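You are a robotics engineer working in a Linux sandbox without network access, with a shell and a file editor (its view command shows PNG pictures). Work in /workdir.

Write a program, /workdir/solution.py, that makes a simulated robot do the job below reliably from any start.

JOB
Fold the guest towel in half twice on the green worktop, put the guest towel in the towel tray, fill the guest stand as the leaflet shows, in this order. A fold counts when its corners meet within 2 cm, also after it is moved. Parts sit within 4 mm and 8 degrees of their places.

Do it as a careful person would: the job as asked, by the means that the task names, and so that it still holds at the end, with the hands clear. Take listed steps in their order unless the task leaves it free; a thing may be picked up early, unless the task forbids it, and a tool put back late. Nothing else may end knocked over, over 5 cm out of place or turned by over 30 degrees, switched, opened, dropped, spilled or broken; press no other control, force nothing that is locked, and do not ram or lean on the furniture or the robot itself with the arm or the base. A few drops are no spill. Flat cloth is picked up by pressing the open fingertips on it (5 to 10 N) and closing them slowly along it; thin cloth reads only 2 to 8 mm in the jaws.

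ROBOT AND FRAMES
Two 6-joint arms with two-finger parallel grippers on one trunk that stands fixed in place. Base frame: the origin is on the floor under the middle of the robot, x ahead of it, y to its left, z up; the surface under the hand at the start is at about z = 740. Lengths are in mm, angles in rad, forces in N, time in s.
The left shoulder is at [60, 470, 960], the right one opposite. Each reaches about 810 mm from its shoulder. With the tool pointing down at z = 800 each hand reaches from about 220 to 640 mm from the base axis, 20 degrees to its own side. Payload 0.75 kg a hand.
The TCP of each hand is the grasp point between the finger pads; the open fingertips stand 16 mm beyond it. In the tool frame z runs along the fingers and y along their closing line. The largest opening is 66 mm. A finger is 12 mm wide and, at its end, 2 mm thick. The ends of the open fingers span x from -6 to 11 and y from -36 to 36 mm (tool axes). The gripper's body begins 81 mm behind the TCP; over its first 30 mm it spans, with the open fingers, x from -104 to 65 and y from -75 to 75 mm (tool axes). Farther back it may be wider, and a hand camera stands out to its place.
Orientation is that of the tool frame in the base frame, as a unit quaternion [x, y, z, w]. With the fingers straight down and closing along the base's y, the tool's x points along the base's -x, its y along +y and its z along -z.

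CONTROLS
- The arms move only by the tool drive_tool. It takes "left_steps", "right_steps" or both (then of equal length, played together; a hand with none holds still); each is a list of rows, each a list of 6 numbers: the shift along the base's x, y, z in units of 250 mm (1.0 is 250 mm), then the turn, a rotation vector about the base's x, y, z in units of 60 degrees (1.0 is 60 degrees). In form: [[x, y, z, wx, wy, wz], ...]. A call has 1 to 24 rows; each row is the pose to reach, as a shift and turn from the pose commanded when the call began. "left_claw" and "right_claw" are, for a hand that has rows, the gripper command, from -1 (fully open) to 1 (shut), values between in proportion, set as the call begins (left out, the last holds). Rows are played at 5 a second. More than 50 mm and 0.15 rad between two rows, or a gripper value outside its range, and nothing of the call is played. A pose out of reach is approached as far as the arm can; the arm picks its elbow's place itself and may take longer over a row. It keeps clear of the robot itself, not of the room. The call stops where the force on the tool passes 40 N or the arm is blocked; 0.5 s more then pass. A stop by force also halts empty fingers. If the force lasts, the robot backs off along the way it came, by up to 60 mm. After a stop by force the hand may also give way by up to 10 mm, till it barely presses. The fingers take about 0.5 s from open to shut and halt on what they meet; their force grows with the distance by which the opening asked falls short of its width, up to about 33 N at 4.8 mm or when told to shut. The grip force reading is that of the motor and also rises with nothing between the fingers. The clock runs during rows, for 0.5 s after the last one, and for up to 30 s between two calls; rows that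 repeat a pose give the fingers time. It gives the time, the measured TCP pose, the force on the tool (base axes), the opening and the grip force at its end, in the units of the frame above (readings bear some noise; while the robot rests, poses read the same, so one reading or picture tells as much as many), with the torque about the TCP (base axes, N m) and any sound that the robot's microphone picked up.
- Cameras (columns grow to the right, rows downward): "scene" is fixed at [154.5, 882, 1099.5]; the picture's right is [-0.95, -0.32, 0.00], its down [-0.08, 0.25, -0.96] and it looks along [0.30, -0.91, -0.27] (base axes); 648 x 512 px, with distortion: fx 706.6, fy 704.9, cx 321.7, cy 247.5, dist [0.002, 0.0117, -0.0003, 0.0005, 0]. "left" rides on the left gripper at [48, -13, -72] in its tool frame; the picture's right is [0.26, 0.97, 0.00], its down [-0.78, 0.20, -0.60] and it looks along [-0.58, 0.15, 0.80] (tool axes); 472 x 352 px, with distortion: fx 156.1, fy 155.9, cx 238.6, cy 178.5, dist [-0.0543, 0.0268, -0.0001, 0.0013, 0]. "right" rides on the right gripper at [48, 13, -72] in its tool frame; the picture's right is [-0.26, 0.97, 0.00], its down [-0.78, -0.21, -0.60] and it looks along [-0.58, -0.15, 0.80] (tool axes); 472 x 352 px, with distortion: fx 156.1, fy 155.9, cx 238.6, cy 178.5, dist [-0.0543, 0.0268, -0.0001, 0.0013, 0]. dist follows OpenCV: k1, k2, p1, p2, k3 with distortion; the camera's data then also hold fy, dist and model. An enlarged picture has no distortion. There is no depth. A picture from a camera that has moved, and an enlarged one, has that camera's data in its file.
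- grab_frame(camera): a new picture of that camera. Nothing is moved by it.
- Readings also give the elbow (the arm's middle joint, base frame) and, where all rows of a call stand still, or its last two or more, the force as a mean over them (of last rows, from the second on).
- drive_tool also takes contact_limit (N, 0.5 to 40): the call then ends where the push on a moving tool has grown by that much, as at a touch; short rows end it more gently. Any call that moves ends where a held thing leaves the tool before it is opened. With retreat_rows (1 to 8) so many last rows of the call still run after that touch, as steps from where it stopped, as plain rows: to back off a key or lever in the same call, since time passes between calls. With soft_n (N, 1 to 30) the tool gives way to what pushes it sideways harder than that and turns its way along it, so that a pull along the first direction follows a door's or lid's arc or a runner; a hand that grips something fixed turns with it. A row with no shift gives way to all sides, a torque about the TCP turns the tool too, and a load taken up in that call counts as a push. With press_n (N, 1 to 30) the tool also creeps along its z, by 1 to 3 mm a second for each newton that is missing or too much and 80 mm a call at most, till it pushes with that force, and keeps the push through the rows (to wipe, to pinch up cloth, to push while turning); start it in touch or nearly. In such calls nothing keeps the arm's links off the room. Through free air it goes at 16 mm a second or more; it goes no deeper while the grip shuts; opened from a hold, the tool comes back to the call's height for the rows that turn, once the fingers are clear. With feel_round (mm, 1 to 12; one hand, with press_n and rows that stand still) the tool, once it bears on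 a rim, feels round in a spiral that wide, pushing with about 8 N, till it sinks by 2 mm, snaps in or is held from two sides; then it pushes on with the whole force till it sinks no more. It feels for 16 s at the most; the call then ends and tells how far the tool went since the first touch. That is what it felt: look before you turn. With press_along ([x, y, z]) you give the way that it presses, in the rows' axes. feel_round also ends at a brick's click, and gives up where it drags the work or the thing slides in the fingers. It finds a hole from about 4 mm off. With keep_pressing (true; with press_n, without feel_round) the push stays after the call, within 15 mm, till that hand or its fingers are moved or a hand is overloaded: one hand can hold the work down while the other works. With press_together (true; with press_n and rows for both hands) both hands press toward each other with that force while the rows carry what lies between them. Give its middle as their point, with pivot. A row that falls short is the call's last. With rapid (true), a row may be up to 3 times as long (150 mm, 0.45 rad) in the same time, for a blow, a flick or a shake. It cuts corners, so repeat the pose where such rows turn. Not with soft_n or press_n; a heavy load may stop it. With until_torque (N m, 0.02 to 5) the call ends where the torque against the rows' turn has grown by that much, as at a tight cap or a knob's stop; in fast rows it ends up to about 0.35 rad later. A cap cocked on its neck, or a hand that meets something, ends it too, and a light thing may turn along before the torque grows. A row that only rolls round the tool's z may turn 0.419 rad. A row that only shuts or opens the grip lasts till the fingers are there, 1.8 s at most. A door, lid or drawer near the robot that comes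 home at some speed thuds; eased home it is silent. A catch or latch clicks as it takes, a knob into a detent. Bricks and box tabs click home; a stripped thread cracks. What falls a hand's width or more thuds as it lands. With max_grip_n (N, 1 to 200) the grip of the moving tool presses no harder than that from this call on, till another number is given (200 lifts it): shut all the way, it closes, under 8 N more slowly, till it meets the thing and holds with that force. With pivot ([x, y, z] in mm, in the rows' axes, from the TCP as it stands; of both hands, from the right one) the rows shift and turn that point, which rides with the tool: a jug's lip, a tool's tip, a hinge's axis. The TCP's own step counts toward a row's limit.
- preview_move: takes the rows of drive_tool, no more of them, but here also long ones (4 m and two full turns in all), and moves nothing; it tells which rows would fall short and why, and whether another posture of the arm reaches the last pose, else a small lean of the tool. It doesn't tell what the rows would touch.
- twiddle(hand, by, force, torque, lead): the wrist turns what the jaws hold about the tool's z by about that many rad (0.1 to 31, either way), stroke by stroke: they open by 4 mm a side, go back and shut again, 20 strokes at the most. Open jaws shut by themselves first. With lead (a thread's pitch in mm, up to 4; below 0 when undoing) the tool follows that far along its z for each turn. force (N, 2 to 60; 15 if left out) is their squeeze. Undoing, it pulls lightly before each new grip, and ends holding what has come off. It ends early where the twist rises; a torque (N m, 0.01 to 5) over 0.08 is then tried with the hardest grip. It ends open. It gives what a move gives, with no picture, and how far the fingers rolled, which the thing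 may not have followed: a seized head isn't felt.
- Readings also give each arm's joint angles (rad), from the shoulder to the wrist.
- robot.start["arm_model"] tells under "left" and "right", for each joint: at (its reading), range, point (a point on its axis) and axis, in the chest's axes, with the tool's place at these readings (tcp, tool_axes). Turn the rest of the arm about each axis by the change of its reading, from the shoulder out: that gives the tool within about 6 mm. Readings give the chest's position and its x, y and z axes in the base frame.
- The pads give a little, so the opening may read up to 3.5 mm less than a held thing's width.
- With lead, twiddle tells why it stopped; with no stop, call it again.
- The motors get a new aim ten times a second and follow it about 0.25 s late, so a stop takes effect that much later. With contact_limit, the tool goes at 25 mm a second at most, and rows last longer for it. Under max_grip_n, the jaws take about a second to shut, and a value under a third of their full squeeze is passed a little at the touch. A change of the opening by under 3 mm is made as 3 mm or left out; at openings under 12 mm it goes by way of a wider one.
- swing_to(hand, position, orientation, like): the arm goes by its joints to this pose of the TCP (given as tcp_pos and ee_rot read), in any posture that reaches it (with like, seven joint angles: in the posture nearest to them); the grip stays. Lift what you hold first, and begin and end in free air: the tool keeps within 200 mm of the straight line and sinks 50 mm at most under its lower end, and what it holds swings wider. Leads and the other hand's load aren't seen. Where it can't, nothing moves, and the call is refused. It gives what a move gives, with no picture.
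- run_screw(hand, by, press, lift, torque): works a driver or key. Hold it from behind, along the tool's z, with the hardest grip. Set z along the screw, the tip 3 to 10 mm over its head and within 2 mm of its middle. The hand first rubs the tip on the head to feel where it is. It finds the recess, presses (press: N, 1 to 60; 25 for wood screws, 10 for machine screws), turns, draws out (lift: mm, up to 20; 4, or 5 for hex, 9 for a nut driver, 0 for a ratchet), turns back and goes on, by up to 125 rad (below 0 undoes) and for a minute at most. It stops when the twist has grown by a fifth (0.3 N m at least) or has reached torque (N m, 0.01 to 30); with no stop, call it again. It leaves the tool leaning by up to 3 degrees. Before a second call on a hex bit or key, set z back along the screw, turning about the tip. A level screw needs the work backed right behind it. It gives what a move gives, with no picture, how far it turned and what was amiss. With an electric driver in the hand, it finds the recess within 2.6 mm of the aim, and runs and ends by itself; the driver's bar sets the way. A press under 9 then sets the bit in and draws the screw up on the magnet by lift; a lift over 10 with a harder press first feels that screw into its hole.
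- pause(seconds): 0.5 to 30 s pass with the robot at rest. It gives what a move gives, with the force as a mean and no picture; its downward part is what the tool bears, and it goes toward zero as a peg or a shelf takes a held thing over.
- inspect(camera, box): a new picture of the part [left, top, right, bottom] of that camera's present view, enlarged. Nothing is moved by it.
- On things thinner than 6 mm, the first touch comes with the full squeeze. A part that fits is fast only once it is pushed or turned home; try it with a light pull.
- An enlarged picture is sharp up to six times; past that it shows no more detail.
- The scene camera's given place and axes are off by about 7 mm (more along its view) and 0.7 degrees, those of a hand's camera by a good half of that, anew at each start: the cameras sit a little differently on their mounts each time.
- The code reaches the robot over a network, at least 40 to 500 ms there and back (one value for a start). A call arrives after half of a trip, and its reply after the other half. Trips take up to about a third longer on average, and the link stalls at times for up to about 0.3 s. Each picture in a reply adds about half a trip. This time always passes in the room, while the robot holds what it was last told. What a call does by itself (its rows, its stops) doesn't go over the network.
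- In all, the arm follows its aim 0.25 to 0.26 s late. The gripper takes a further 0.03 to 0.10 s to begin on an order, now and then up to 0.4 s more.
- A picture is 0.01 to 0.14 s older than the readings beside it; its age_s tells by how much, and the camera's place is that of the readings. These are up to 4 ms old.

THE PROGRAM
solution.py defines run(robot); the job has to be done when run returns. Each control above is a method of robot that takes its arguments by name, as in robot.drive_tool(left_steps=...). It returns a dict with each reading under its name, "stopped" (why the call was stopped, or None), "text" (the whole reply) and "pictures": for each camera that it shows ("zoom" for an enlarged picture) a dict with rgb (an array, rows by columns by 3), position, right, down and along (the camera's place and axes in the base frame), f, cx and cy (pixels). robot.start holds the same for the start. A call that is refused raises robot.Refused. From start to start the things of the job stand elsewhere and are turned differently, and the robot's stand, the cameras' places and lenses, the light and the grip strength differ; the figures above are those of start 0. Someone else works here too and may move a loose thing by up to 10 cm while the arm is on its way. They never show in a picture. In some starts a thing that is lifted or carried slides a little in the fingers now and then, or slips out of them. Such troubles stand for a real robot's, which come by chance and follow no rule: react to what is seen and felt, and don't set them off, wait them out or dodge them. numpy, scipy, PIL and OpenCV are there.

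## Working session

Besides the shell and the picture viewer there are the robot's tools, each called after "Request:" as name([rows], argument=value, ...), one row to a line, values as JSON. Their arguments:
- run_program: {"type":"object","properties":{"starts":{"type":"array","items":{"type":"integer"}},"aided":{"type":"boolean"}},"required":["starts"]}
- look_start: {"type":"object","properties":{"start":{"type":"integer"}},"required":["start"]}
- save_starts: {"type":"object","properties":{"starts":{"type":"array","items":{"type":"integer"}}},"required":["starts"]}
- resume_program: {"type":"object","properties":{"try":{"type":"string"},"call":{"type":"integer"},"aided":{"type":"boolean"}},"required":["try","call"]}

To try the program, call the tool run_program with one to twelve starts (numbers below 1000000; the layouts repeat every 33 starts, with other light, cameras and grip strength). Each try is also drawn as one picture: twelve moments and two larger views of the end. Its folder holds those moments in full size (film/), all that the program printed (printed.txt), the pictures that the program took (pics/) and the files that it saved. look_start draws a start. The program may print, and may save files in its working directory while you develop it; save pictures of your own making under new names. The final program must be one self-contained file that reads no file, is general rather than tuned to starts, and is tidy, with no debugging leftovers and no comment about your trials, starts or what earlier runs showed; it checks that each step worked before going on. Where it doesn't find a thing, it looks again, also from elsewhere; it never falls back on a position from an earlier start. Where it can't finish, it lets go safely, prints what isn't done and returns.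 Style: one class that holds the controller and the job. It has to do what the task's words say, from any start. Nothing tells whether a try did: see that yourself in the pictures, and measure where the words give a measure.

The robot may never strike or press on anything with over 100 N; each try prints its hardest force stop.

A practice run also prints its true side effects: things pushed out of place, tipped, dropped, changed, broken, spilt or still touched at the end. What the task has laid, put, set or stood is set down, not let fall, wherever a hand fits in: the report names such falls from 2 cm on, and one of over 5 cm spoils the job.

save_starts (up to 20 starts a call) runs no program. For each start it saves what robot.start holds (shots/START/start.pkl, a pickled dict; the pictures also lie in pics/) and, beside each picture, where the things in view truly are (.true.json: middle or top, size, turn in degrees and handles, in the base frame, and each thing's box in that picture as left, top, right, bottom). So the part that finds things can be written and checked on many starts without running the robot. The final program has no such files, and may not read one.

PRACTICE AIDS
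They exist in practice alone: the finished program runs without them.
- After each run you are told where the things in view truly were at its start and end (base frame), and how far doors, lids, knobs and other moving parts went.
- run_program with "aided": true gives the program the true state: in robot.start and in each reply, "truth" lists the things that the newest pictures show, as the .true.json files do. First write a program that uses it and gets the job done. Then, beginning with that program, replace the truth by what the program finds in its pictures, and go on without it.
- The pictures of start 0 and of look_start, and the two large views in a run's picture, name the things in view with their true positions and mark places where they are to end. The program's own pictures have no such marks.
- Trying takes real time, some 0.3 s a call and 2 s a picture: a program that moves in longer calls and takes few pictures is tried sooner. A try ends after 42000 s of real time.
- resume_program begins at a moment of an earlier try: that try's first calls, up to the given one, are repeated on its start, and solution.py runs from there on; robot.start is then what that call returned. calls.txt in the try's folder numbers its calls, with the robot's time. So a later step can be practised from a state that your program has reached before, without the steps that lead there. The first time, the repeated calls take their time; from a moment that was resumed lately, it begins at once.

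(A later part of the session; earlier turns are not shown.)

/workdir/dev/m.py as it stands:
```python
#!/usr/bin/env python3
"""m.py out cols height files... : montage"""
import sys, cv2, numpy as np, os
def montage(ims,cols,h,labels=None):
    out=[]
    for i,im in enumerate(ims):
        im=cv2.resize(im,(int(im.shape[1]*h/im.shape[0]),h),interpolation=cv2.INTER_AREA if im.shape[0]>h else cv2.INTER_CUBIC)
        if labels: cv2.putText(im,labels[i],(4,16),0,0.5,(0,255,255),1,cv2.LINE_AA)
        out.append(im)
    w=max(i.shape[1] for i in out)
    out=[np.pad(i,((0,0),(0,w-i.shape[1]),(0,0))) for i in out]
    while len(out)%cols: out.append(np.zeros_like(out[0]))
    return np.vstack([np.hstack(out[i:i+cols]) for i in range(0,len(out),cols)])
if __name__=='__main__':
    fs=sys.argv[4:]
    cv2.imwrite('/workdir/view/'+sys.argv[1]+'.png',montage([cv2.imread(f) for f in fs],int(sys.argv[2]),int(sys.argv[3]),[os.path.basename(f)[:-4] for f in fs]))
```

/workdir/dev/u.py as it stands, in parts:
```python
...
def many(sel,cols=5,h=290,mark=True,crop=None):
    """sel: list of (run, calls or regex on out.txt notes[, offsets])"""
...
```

```bash
cd /workdir/dev; python3 -c "
from u import *
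many([('76_218',[443,446,449,452,455,458])],3,420)"; cp ../view/a.png ../view/b.png; sed -n '505,570p' ../runs/076_start213/calls.txt | cut -c1-90 | grep grab | tr '\n' ';'; cat ../src/00_head.py
```

```text
506 810.8 s grab_frame;513 819.0 s grab_frame;515 820.8 s grab_frame;521 827.6 s grab_frame;524 831.4 s grab_frame;526 833.8 s grab_frame;528 835.8 s grab_frame;535 843.9 s grab_frame;537 845.7 s grab_frame;542 851.8 s grab_frame;544 853.5 s grab_frame;551 861.5 s grab_frame;554 865.2 s grab_frame;556 867.7 s grab_frame;558 869.7 s grab_frame;564 876.6 s grab_frame;566 878.4 s grab_frame;"""Folds the guest towel twice, lays it in the tray and fills the guest stand."""
import re
from types import SimpleNamespace as Bag

import cv2
import numpy as np
from scipy import ndimage
from scipy.spatial.transform import Rotation

Trouble = RuntimeError         # a step that didn't work and may be tried again

HANDS = ("left", "right")
SIDES = {"left": 1, "right": -1}
OTHER = {"left": "right", "right": "left"}
UP = np.array([0.0, 0.0, 1.0])
TABLE = 740.0                  # height of the worktop
CLOTH = TABLE + 4.0            # height of the towel lying flat

# The towel, and how it is handled
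LONG, SHORT = 400.0, 280.0
HALVED, QUARTERED = (201.0, 301.0), (204.0, 145.0)  # its outline from above, folded once and twice
TRAY_INSIDE = (101.0, 131.0)   # half the tray's inner size
TOWEL_TRIES = 10
INSET = 22.0                   # from a corner to where the fingers take a hem
OFF_CENTRE = 24.0              # from the folded towel's middle line toward its corners, where it is carried
HANGERS = {hand: np.array([385.0, 80.0 * side, 1385.0]) for hand, side in SIDES.items()}  # where it is let hang
BENCH_GRIPS = [  # grips that the folds need: hand, place from the towel's middle, whether crosswise, roll and tilt
    ("left", (-95, 112), False, 0.1, 0.38), ("right", (-80, -118), False, 0.1, 0.38), ("left", (90, 115), True, 0.2, 0.38),
    ("right", (-75, 135), True, 0.2, 0.3), ("right", (-60, 142), True, 0.3, 0.2),
]

# The arm
JOINTS = [0, 1, 3, 4, 5, 6]    # the readings that belong to real joints
HAND_LENGTH = 200.0            # wrist to TCP
ARM_LENGTH = 606.0             # shoulder to wrist, stretched
ARM_REACH = 582.0              # the part of that which is used
TIP = 16.0                     # fingertips beyond the TCP
OPEN = 66.0
JOINT_PLAY = np.array([2.0, 19.0, 6.0, 2.2, 1.5, 1.5]) / 1000
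TILTS = np.arange(0, 0.8, 0.11)  # leans with which a part may be held
STEEP = np.array([0.62, 0.7])  # leans with which a fallen part is taken, to be stood up
LEANING = (1.12, 2.0)          # angles by which a part has fallen that leans on something with its top or foot
ASIDE = (0, 1.2, 1.6, 1.9, 2.3, 2.7, 3.0, 3.3, 3.6, 3.9)  # how far from the aim a part is tried, one time after the other
PART_GRIP, FULL_GRIP = 22, 200
BEAM_FRONT, BEAM_TOP = 176.0, 872.0  # the robot's low crossbeam, with a margin

# How far the readings may be from the truth. For an arm: joint offsets, sag of shoulder, elbow and wrist,
# shift and turn of the hand, shift of the base. For the scene camera: shift and turn.
ARM_DOUBT = np.r_[.012, .02, .03, .03, .05, .04, .015, .015, .03, 2.5, 1.5, 1.5, .007, .007, .007, 2, 2, 2]
SCENE_DOUBT = np.r_[6, 6, 6, .009, .009, .009]
CAMERA_SLOTS = {"left": np.arange(18), "right": np.arange(18, 36), "scene": np.arange(36, 42)}

# Colours, as stretches of (log red/green, log blue/green) measured from the worktop's green
COLOURS = {
    "green": ((-.04, -.04), (.01, .01)), "pale": ((.14, .17), (.18, -.01)), "lime": ((-.02, -.24), (-.1, -.5)),
    "teal": ((-.35, .14), (-1.1, .14)), "blue": ((-.05, .45), (-.55, .78)), "purple": ((.32, .45), (.6, .85)),
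    "red": ((.75, .04), (1.4, -.08)), "orange": ((.56, -.1), (.85, -.6)), "wood": ((.36, -.28), (.55, -.85)),
    "yellow": ((.28, -.6), (.42, -1.8)),
}
LABEL = {name: i for i, name in enumerate([*COLOURS, "dark", "hidden"])}

# The view from above: its corner, its cells and their size
MAP_CORNER, MAP_SHAPE, CELL = np.array([90.0, -900.0]), (400, 840), 2.0
MAP_POINTS = np.indices(MAP_SHAPE).transpose(1, 2, 0) * CELL + MAP_CORNER

# Where the left and the right hand look from: place, yaw and tilt
SURVEY = [
    (((410, 370, 980), 0.3, 0.45), ((370, -90, 990), 0.7, 0.35)),
    (((340, 90, 980), -0.7, 0.35), ((440, -400, 980), -0.2, 0.5)),
    (((320, 220, 970), -0.1, 0.0), ((320, -170, 970), 0.2, 0.0)),
]
FURTHER_LOOKS = [
    (((300, 520, 950), 0.3, 0.0), ((500, -130, 930), 0.9, 0.45)),
    (((500, 150, 930), -0.6, 0.4), ((300, -500, 960), -0.3, 0.0)),
    (((480, 430, 930), -0.5, 0.3), ((290, -30, 930), 0.4, 0.1)),
]


def unit(v):
    v = np.asarray(v, float)
    return v / (np.linalg.norm(v, axis=-1, keepdims=True) + 1e-12)


def length(v):
    return np.linalg.norm(v, axis=-1)


def turn(rotvec):
    return cv2.Rodrigues(np.asarray(rotvec, float))[0]


def rotvec(matrix):
    return Rotation.from_matrix(matrix).as_rotvec()


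def heading(angle):
    return np.array([np.cos(angle), np.sin(angle), 0.0])


def bearing(v):
    return np.arctan2(v[1], v[0])


def wrap(angle, period=2 * np.pi):
    return (angle + period / 2) % period - period / 2


def at(xy, z):
    return np.array([xy[0], xy[1], z], float)


def tool_axes(yaw, tilt=0.0, toward=None):
    """Fingers down, camera facing `yaw`, then leaned by `tilt` toward a heading."""
    toward = yaw if toward is None else toward
    return turn(heading(toward - np.pi / 2) * tilt) @ turn(UP * yaw) @ np.diag([-1.0, 1.0, -1.0])


def ring(z, radius, half=(0, 0), middle=(0, 0)):
    """A level circle, or with `half` a rectangle with rounded corners."""
    angles = (np.arange(32) + 0.5) * np.pi / 16
    spokes = np.c_[np.cos(angles), np.sin(angles)]
    return np.c_[middle + spokes * radius + np.sign(spokes) * half, np.full(32, float(z))]


def solid(low, high, radius, half=(0, 0), top_radius=None, rounding=0.0):
    """Points whose hull is an upright cylinder, cone or box, its lower and upper edges rounded."""
    steps = np.unique(np.array([(0.08, 0.62), (0.62, 0.08)]) * rounding, axis=0)
    return np.vstack([ring(low + rise, radius - inset, half) for rise, inset in steps]
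                     + [ring(high - drop, (top_radius or radius) - inset, half) for drop, inset in steps[::-1]])


def project(view, points):
    seen = (points - view.pos) @ view.rot.T
    return seen[..., :2] / np.maximum(seen[..., 2:], 5.0) * view.focal + view.centre


def on_level(view, pixels, z):
    """Where the rays through these pixels meet the height z."""
    flat = (np.asarray(pixels, float) - view.centre) / view.focal
    rays = np.concatenate([flat, np.ones_like(flat[..., :1])], -1) @ view.rot
    return view.pos + rays * (z - view.pos[2]) / np.minimum(rays[..., 2:], -1e-3)


def to_cells(points):
    return (np.asarray(points)[..., :2] - MAP_CORNER) / CELL


def from_cells(cells):
    return np.asarray(cells) * CELL + MAP_CORNER


def sample(image, pixels, smooth=False, outside=0):
    pixels = np.asarray(pixels, np.float32)
    return cv2.remap(image, pixels, None, cv2.INTER_LINEAR if smooth else cv2.INTER_NEAREST,
                     borderMode=cv2.BORDER_CONSTANT, borderValue=outside)


def paint(shape, outlines):
    """A mask of the convex hulls of these sets of (column, row) points."""
    mask = np.zeros(shape, np.uint8)
    for points in outlines:
        hull = cv2.convexHull(np.round(np.clip(points, -4000, 4000) * 8).astype(np.int32))
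        cv2.fillConvexPoly(mask, hull, 1, shift=3)
    return mask > 0


def grow(mask, cells):
    return cv2.distanceTransform((~mask).astype(np.uint8), cv2.DIST_L2, 5) <= cells


def largest(mask):
    patches, _ = ndimage.label(mask)
    return mask & (patches == np.argmax(np.r_[0, np.bincount(patches.ravel())[1:]]))


def box_points(xs, ys, zs):
    return np.stack(np.meshgrid(xs, ys, zs), -1).reshape(-1, 3)


FINGER_POINTS = 84


def hand_shape(opening):
    """Points on the fingers, the rail, the camera and the block opposite it, in the tool frame."""
    across, outside, depth = box_points((-1, 0, 1), (0, 1), np.arange(0, 80, 13.0)).T
    finger = np.c_[across * (6 + 0.36 * depth), opening / 2 + outside * (2.5 + 0.37 * depth), TIP - depth]
    return np.vstack([finger, finger * [1, -1, 1], box_points((-32, 0, 32), np.linspace(-76, 76, 9), -81),
                      box_points((-32, 32), (-76, 76), -111), box_points((42, 65), (-28, 0, 28), (-60, -85)),
                      box_points((-65, -90, -115), (-27, 0, 27), -92)])


def miniature(colour, x, *blends):
    return dict(colours=[colour], trim=["pale", "dark"], blends=list(blends), glossy=True,
                pieces=[solid(0, 58, 13, rounding=2.6), solid(55, 75, 10.1, rounding=1.4)],
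                seat=("stand", x, 39.3, POCKET_FLOOR), pinch=(45, 14))


# The stand's pockets, in its own frame (x to the right, y to the back), and the things on the worktop. The parts
# are listed in the leaflet's order, each with its seat (on what, and where), its pinch (how high on the part
# and how far up the fingers) and its lead (how far to aim beyond a seat of which only the near rim shows).
POCKET_FLOOR, STAND_TOP = 8.0, 22.0
POCKETS = [ring(20.4, 13.8, middle=(x, 39.3)) for x in (-78, -26, 26, 78)] + [
    ring(20.4, 25.1, middle=(-68, -27)), ring(20.4, 22.1, middle=(72, -27)), ring(20.4, 3, (14.4, 24.4), (4.3, -27))]
THINGS = {
    "stand": dict(colours=["wood"], pieces=[solid(0.4, STAND_TOP, 0.5, (103.1, 62.1))], pockets=POCKETS, turns=True,
                  load=["blue", "yellow", "red", "purple", "lime", "pale", "teal", "dark"]),
    "tray": dict(colours=["pale"], pieces=[solid(2.6, 25, 12, (90, 120), 15)], turns=True, load=["orange"]),
    "blue miniature": miniature("blue", -78, "teal"),
    "yellow miniature": miniature("yellow", -26, "wood"),
    "red miniature": miniature("red", 26, "orange"),
    "purple miniature": miniature("purple", 78, "red", "orange"),
    "soap": dict(colours=["lime"], pieces=[solid(0, 28, 4.6, (11.4, 21.4), rounding=4.6)], turns=True,
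                 seat=("stand", 4.3, -27, POCKET_FLOOR), pinch=(24, 5)),
    "tumbler": dict(colours=["pale", "dark"], pieces=[solid(0, 71.6, 23.1, top_radius=25.3)],
                    seat=("stand", -68, -27, POCKET_FLOOR), pinch=(56, 12), lead=0.6),
    "cotton pot": dict(colours=["pale"], trim=["dark"], pieces=[solid(0.2, 41.7, 20.9, top_radius=21.3)],
                       seat=("stand", 72, -27, POCKET_FLOOR), pinch=(31, 9), lead=0.5),
    "tumbler cover": dict(colours=["teal"], pieces=[solid(0.3, 13.7, 28.1, top_radius=28.3)],
                          seat=("tumbler", 0, 0, 62.0), pinch=(9, 4.5), lead=1.3),
    "pot lid": dict(colours=["dark"], trim=["pale"], pieces=[solid(0, 13.7, 23.8)],
                    seat=("cotton pot", 0, 0, 32.0), pinch=(9, 4.5), lead=1.7),
}
PARTS = [name for name, form in THINGS.items() if "seat" in form]
```

View /workdir/view/b.png

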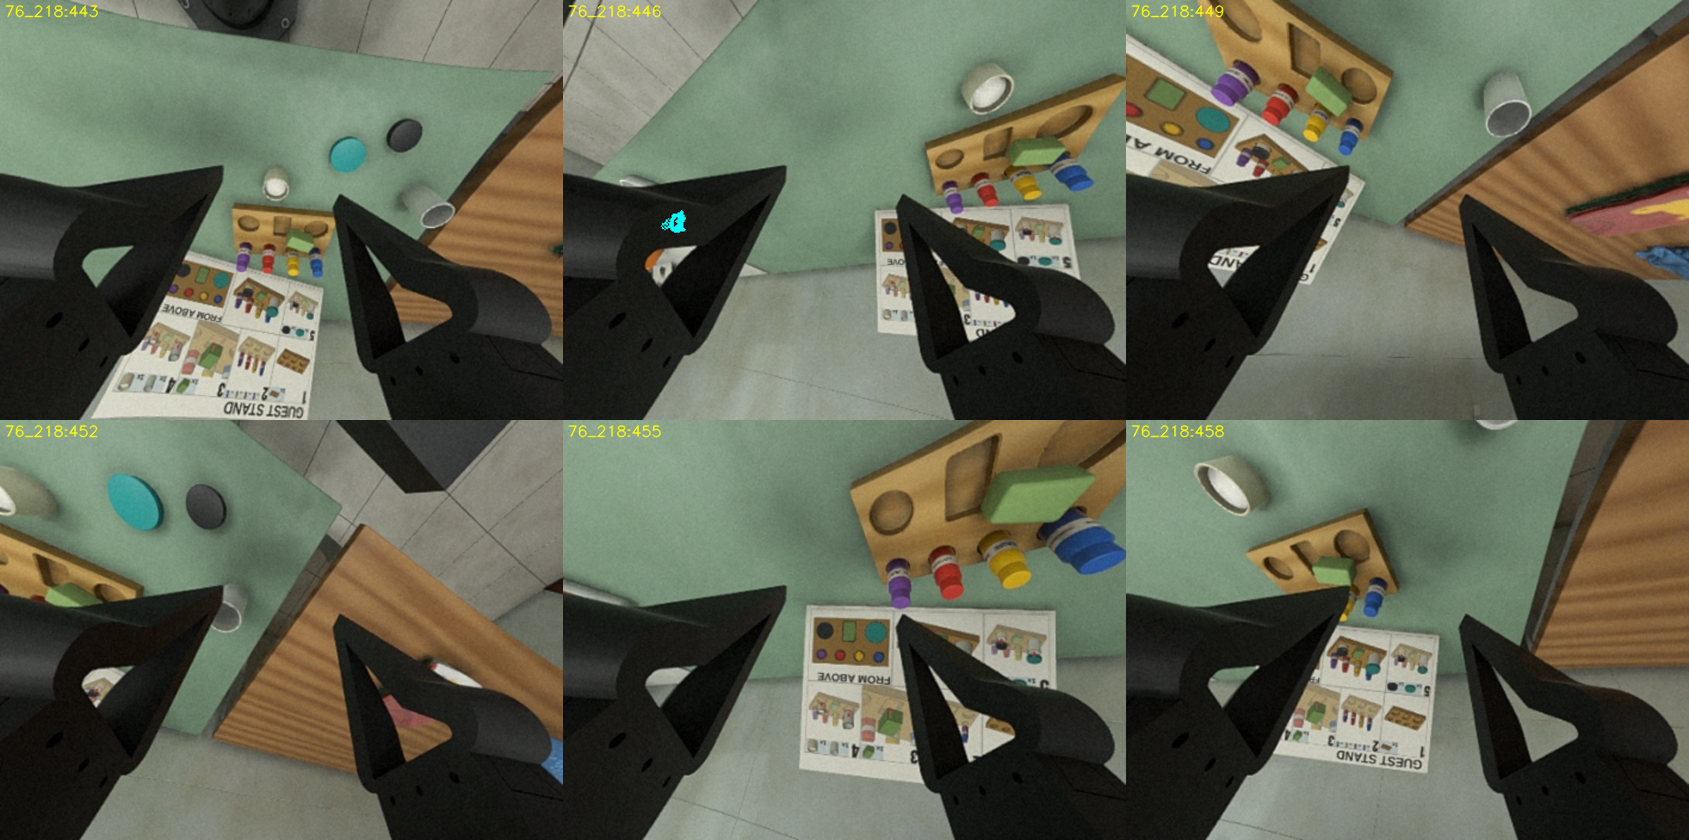

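```bash
cd /workdir/dev; awk '$2>595 && $2<790' ../runs/076_start213/calls.txt | grep grab | awk '{printf "%s@%s ", $1,$2}'; python3 -c "
from u import *
many([('76_213',[506,513,515,524,526,528])],3,420)"; cp ../view/a.png ../view/b.png; grep -h "left the tool" ../runs/07[0-6]*/out.txt | grep -c STOP; ls -d ../runs/07[0-6]* | wc -l;  grep -H -B1 "STOP.*left the tool" ../runs/07[0-6]*/out.txt | grep -v "^--" | grep -v STOP | cut -c9-80
```

```text
362@603.4 364@606.4 366@609.7 367@610.5 369@614.0 370@614.6 372@618.3 373@619.2 375@622.2 376@622.8 378@627.1 379@627.7 381@631.9 382@632.7 384@635.8 386@638.5 388@640.3 397@653.0 401@662.7 403@664.9 408@674.4 410@676.5 412@678.5 417@684.4 420@687.9 422@690.0 424@691.8 430@701.1 432@704.4 434@707.0 436@710.9 438@714.2 439@715.2 443@724.7 445@726.8 452@738.9 454@742.0 456@745.4 457@746.3 459@749.7 460@750.5 462@754.2 463@755.1 465@758.1 466@758.8 468@763.1 469@763.7 471@768.0 472@768.8 474@772.2 476@774.9 478@776.7 486@786.4 34
45
070_start141/out.txt-417 t664 pressed [[-0.4,0.4,-0.4],[-0.5,-1.6,-3.6]]
070_start148/out.txt-308 t525 pressed [[-0.8,-0.8,-0.5],[-1.3,-0.9,-1]]
070_start148/out.txt-333 t570 pressed [[0.3,-0.2,-0]]
070_start150/out.txt-358 t597 pressed [[-0.2,-0.7,1.2]]
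070_start150/out.txt-PLAN 878.1 soap left 12.7 0.33 stand False
070_start150/out.txt-PLAN 901.1 soap left 2.3 0.33 stand False
070_start160/out.txt-233 t378 pressed [[0.3,0.3,0.9],[0.3,0.1,-0.5]]
072_start165/out.txt-217 t355 pressed [[0.1,1.2,-0.5],[-0.3,0.7,-1]]
072_start165/out.txt-PLAN 431.6 blue miniature left 11.2 0.22 stand Fals
072_start168/out.txt-241 t411 pressed [[-1.4,0.1,-0.5],[-1.3,-0.8,-2.2]]
072_start170/out.txt-341 t571 pressed [[1.8,-1.8,-0.3],[-0.7,0,0.2]]
072_start170/out.txt-366 t616 pressed [[0.8,1.3,-0.4]]
072_start172/out.txt-255 t525 pressed [[0.4,-0,-0.8],[0.2,-0,-1.2]]
072_start172/out.txt-280 t582 pressed [[0.3,0.3,0.2]]
072_start174/out.txt-492 t1024 pressed [[-0.1,0.9,-0.1],[-0.4,-2.3,-1.3]
072_start174/out.txt-PLAN 1232.3 purple miniature left 11.5 0.33 stand F
072_start176/out.txt-251 t393 pressed [[-0.1,-0.3,-0.4],[-0.4,-1.4,0.2]]
072_start177/out.txt-212 t400 pressed [[0.5,0.4,-0.2],[-0.3,-1.4,1.2]]
072_start183/out.txt-264 t439 pressed [[-1.4,0.5,-0.1],[-0.2,-0.5,2.0]]
072_start183/out.txt-289 t485 pressed [[-1.3,-0.7,0.3]]
072_start187/out.txt-192 t363 pressed [[3.7,-1.2,0.6],[-0.2,-0.1,0.5]]
075_start199/out.txt-290 t441 pressed [[1.3,-1,1.8]]
075_start200/out.txt-204 t320 pressed [[-1.2,0.8,0.8],[-0.9,-1.6,-1.9]]
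075_start208/out.txt-258 t419 pressed [[0.7,-0,-1.4],[1.6,2.0,-0]]
075_start208/out.txt-PLAN 680.4 soap left 13.2 0.33 stand False
075_start216/out.txt-PLAN 27.8 tumbler left 13.5 0.33 None False
075_start219/out.txt-PLAN 40.2 blue miniature left 11.6 0.33 None False
075_start220/out.txt-210 t343 pressed [[-0.6,0.8,0.1],[-0.1,-0.4,0]]
075_start230/out.txt-270 t466 pressed [[-0.1,-0.2,-0.3],[-1.4,-0.5,0.8]]
076_start213/out.txt-178 t306 pressed [[-0.5,0.7,-0.8],[-0.2,-0.3,0]]
076_start218/out.txt-PLAN 125.2 pot lid left 12.9 0.11 None False
076_start218/out.txt-PLAN 684.8 soap left 13.7 0.33 stand False
076_start223/out.txt-176 t335 pressed [[0.2,2.0,0.8],[-0.6,1.3,0.2]]
076_start228/out.txt-196 t363 pressed [[-1.3,0.4,-0.2],[1.2,0.3,-0.3]]
```

View /workdir/view/b.png

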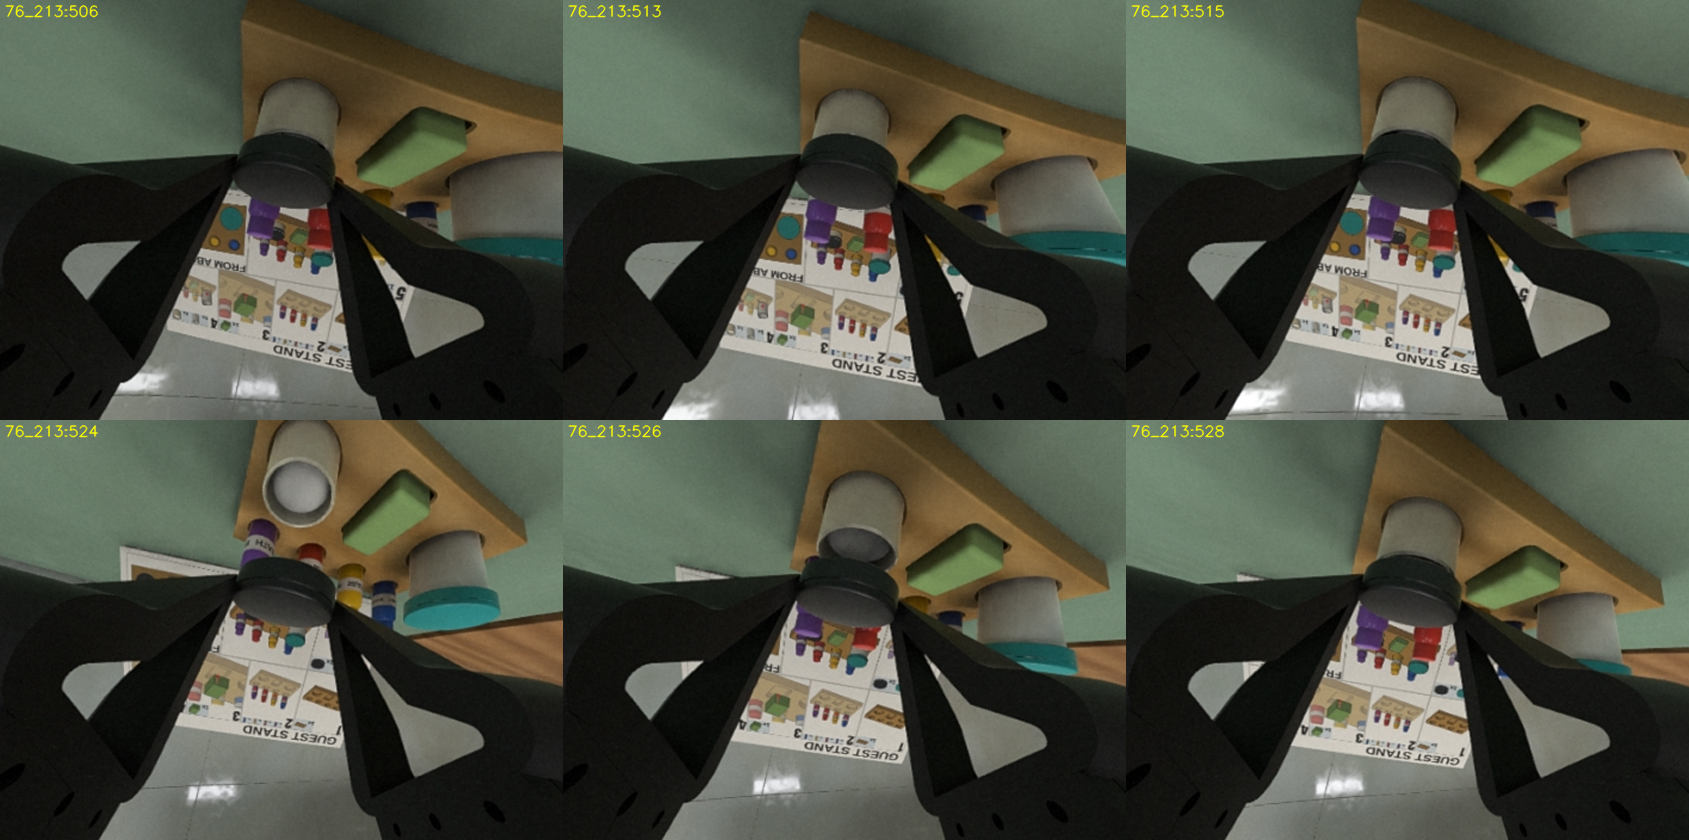

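```bash
cd /workdir/dev; python3 -c "
from u import *
many([('76_213',[362,364,434,436,452,454])],3,420)"; cp ../view/a.png ../view/b.png; cat snap.py; grep -c "stand wasn't" ../runs/07[0-6]*/out.txt | grep -v ":0"; grep -c "doesn't go into" ../runs/07[0-6]*/out.txt | grep -v ":0"
```

```text
"""snap.py sol run call...: the Job's state just after these calls"""
import sys,importlib.util,io,contextlib,pickle,h,os
def take(sol,run,calls):
    sp=importlib.util.spec_from_file_location('sol',sol); S=importlib.util.module_from_spec(sp); sp.loader.exec_module(S)
    x=h.Proxy(None,run,max(calls)+9); call=S.Job.call; todo=sorted(calls)
    def f(j,c,**k):
        while todo and len(x.log)>=todo[0]:
            pickle.dump(({a:b for a,b in vars(j).items() if a!='robot' and not callable(b)},x.truths),open(f'/workdir/dev/snaps/{run}_{todo.pop(0)}.pkl','wb'))
        if not todo: raise h.EndOfLog
        return call(j,c,**k)
    S.Job.call=f
    with contextlib.redirect_stdout(io.StringIO()):
        try: S.exp(x)
        except h.EndOfLog: pass
    assert not todo,todo
def load(Job,x,run,call):
    j=Job(x); d,x.truths=pickle.load(open(f'/workdir/dev/snaps/{run}_{call}.pkl','rb'))
    for key in('arms','things'):
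        for n,o in d[key].items():
            for a,b in vars(getattr(j,key)[n]).items(): vars(o).setdefault(a,b)
    vars(j).update(d); x.job=j; x.log=list(x.old[:call]); x.state=j.state
    if x.truths: j.F=h.frame(j)
    return j
def offline(run,call,sol='/workdir/solution.py'):
    sp=importlib.util.spec_from_file_location('sol',sol); S=importlib.util.module_from_spec(sp); sp.loader.exec_module(S)
    return load(S.Job,h.Proxy(None,run),run,call),S
if __name__=='__main__': take(sys.argv[1],sys.argv[2],list(map(int,sys.argv[3:])))
../runs/070_start148/out.txt:1
../runs/070_start154/out.txt:1
../runs/072_start165/out.txt:1
../runs/075_start200/out.txt:1
../runs/076_start213/out.txt:2
../runs/076_start223/out.txt:1
../runs/070_start150/out.txt:1
../runs/070_start160/out.txt:1
../runs/072_start183/out.txt:2
../runs/076_start213/out.txt:1
```

View /workdir/view/b.png

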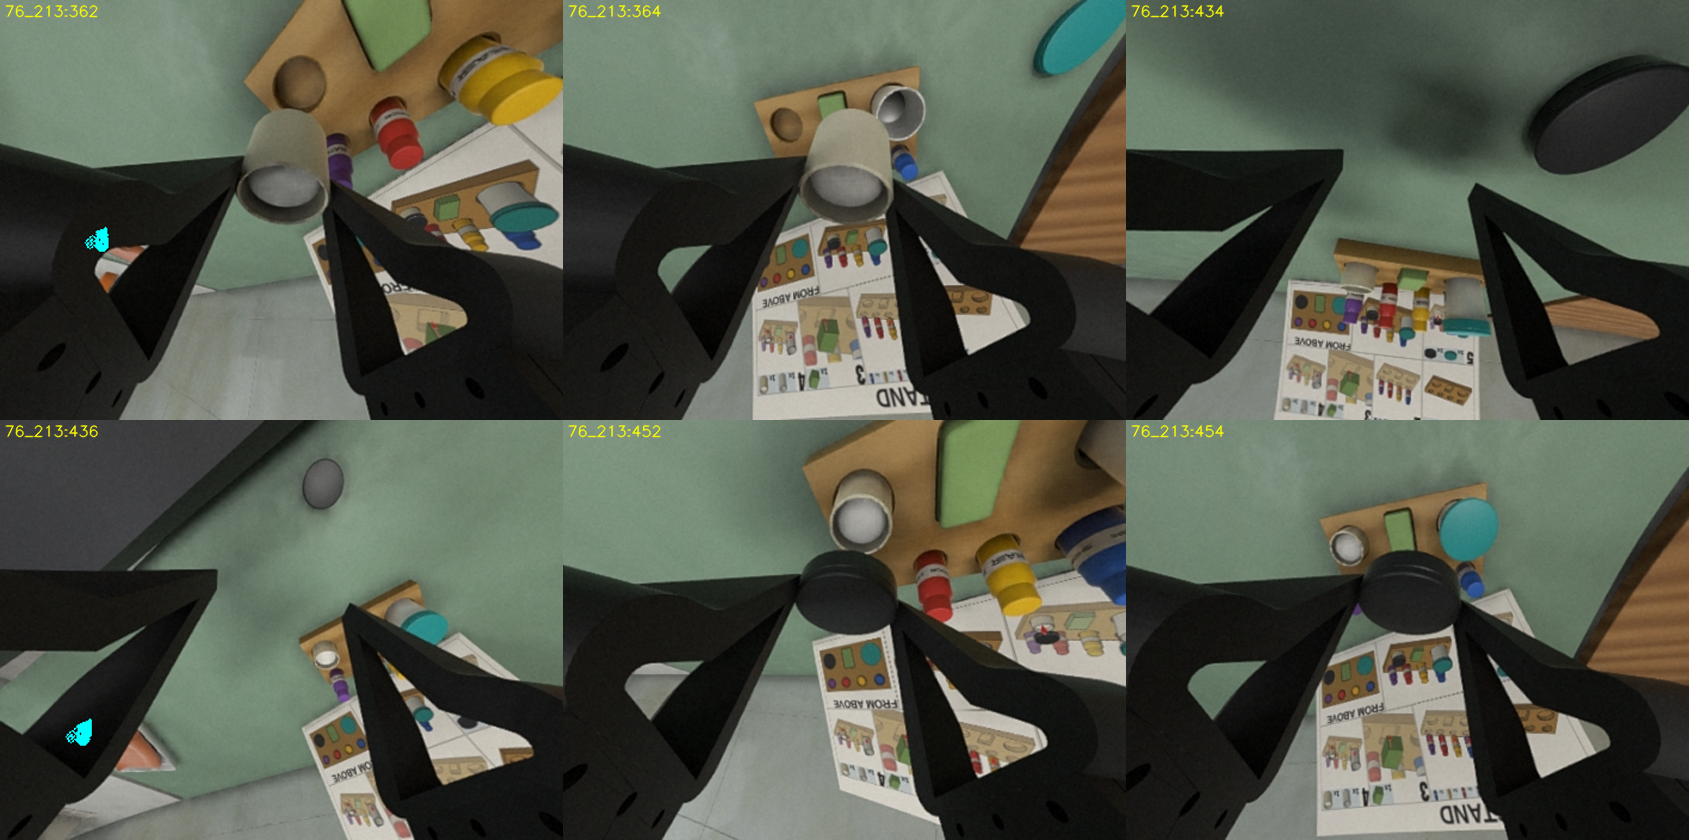

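```bash
cd /workdir/dev; grep -H -B1 "STOP.*left the tool" ../runs/*/out.txt | grep -A1 "PLAN\|sunk" | grep -v "^--" | cut -c9-95 | paste - - | sed 's/out.txt//g' | cut -c1-150; cat h.py | head -80; cat jl.py
```

```text
032_start22/-PLAN 112.7 soap left 9.8 0.33 None	032_start22/:  STOP 90 row 6 (left hand): the held thing left the tool; the comm
036_start22/-PLAN 57.8 blue miniature left 13.6 0.44 None	036_start22/:  STOP 55 row 6 (left hand): the held thing left the tool; the comm
055_start46/-PLAN 81.0 soap left 3.5 0.44 None	055_start46/:  STOP 70 row 10 (left hand): the held thing left the tool; the com
070_start150/-PLAN 878.1 soap left 12.7 0.33 stand False	070_start150/:  STOP 570 row 9 (left hand): the held thing left the tool; the co
070_start150/-PLAN 901.1 soap left 2.3 0.33 stand False	070_start150/:  STOP 584 row 11 (left hand): the held thing left the tool; the c
072_start165/-PLAN 431.6 blue miniature left 11.2 0.22 stand False	072_start165/:  STOP 267 row 5 (left hand): the held thing left the tool; the co
072_start174/-PLAN 1232.3 purple miniature left 11.5 0.33 stand False	072_start174/:  STOP 608 row 5 (left hand): the held thing left the tool; the co
075_start208/-PLAN 680.4 soap left 13.2 0.33 stand False	075_start208/:  STOP 435 row 7 (left hand): the held thing left the tool; the co
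075_start216/-PLAN 27.8 tumbler left 13.5 0.33 None False	075_start216/:  STOP 34 row 6 (left hand): the held thing left the tool; the com
075_start219/-PLAN 40.2 blue miniature left 11.6 0.33 None False	075_start219/:  STOP 45 row 6 (left hand): the held thing left the tool; the com
076_start218/-PLAN 125.2 pot lid left 12.9 0.11 None False	076_start218/:  STOP 100 row 6 (left hand): the held thing left the tool; the co
076_start218/-PLAN 684.8 soap left 13.7 0.33 stand False	076_start218/:  STOP 440 row 10 (left hand): the held thing left the tool; the c
"""dev harness: logging proxy, replay and truth helpers"""
import pickle, time, glob, os, numpy as np, cv2, traceback
np.set_printoptions(suppress=True,precision=1,linewidth=220)
def strip(r):
    r=dict(r); r['pictures']={c:dict({k:v for k,v in p.items() if k!='rgb'},png=cv2.imencode('.png',p['rgb'])[1]) for c,p in r.get('pictures',{}).items()}
    return r
def unstrip(r):
    r=dict(r); r['pictures']={c:(dict(p,rgb=cv2.imdecode(p['png'],1)) if 'png' in p else p) for c,p in r.get('pictures',{}).items()}
    return r
class EndOfLog(BaseException): pass
def rundir(n):
    a,_,b=str(n).partition('_')
    return glob.glob(f'/workdir/runs/{int(a):03d}_start{b or chr(42)}')[0]
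class Proxy:
    def __init__(s,robot,replay=None,upto=None):
        s.live=robot; s.log=[]; s.old=[]; s.t0=time.time(); s.state=None
        s.Refused=robot.Refused if robot is not None else RuntimeError
        if replay:
            st,log=pickle.load(open(rundir(replay)+'/log.pkl','rb')); s.start=unstrip(st); s.old=log[:upto]
        else: s.start=robot.start
        s.last=s.state=s.start; s.truths={}; s.note(s.start)
    def note(s,r):
        for t in r.get('truth',[]): s.truths.setdefault(t['name'],{}).update(t)
    def __getattr__(s,name):
        def f(**k):
            n=len(s.log)
            if n<len(s.old):
                if s.old[n][0]!=name: print('REPLAY DIVERGED at',n+1,s.old[n][0],name); raise EndOfLog
                r=unstrip(s.old[n][2]); k=s.old[n][1]
            elif s.live is None: raise EndOfLog
            else: r=getattr(s.live,name)(**k)
            if 'clock' in r: s.state=r
            s.last=r; s.note(r)
            s.log.append((name,k,strip(r),None,{a:b for a,b in s.state.items() if a not in('pictures','truth','text')}))
            if 'out of reach' in r.get('text','') and s.__dict__.setdefault('shorts',0)<6: s.shorts+=1; print('  SHORT',n+1,[t[:1]+t[t.index('(row'):].replace('(1 is at the shoulder)','')[:80] for t in r['text'].split('\n') if 'out of reach' in t and '(row' in t])
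            if r.get('stopped'): print('  STOP',n+1,r['stopped'][11:75])
            return r
        return f
    def save(s): pickle.dump((strip(s.start),s.log),open('log.pkl','wb'))
    def tag(s): return '[%d t%.0f r%.0f]'%(len(s.log),s.state['clock'],time.time()-s.t0)
    def corners(s): return np.array(s.truths['guest towel']['own_corners'])
    def tw(s,tag=''):
        t=s.truths['guest towel']; print(s.tag(),tag,'towel',np.array(t['own_corners']).astype(int).tolist(),t['lies_open'],{k:v for k,v in t.items() if k not in('own_corners','lies_open','name','corners','centre','top_z','box')} or '')
        return s.corners()
    def szoom(s,P,r=250):
        p=s.start['pictures']['scene']; q=np.array([p['right'],p['down'],p['along']])@(np.array(P)-p['position']); u=q[:2]/q[2]*p['f']+[p['cx'],p['cy']]; w=r*p['f']/q[2]
        b=np.clip([u[0]-w*1.26,u[1]-w,u[0]+w*1.26,u[1]+w],0,[648,512,648,512])
        return s.inspect(camera='scene',box=[int(v) for v in b])
def harness(robot,fn,replay=None,upto=None):
    import sys,io
    x=Proxy(robot,replay,upto); out=sys.stdout; sys.stdout=open('out.txt','w',buffering=1)
    try: fn(x)
    except Exception: traceback.print_exc(file=sys.stdout)
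    finally:
        print(x.tag(),'end'); sys.stdout=out; x.save()

NAME={'stand':'guest stand','tray':'towel tray','soap':'wrapped guest soap','tumbler':'guest tumbler'}
def frame(j):
    """function mapping true positions into the program's frame"""
    A=[];B=[]
    for n,t in j.things.items():
        tt=j.robot.truths.get(NAME.get(n,n))
        if t.known and tt: A.append(j.estimate[t.slots[:2]]); B.append(tt.get('centre',tt.get('top'))[:2])
    A=np.array(A);B=np.array(B); k=np.linalg.norm(A-B-np.median(A-B,0),axis=1)<10; A=A[k];B=B[k]
    a=A-A.mean(0); b=B-B.mean(0); th=np.arctan2((b[:,0]*a[:,1]-b[:,1]*a[:,0]).sum(),(a*b).sum())
    R=cv2.Rodrigues(np.array([0,0,th]))[0]
    return lambda P:(np.array(P,float)-np.r_[B.mean(0),0])@R.T+np.r_[A.mean(0),0]
from u import *
for r in sys.argv[1:]:
    r,a,b=r.split(':'); st,log=pickle.load(open(rundir(r)+'/log.pkl','rb'))
    for i in range(int(a),int(b)+1):
        l=log[i-1]
        if l[0] in('grab_frame','inspect'): continue
        s=l[4]; print(i,*['%s%s q%s w%.0f'%(h[0],np.round(s[h+'_tcp_pos']).astype(int).tolist(),np.round(s[h+'_joint angles'],1)[[0,1,3,4,5,6]].tolist(),s[h+'_gripper_width']) for h in('left','right') if h+'_steps' in l[1] or l[1].get('hand')==h],(s.get('stopped') or '')[11:60],[t[t.index('(row'):][:90] for t in l[2]['text'].split('\n') if 'out of reach' in t and '(row' in t] or '')
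```

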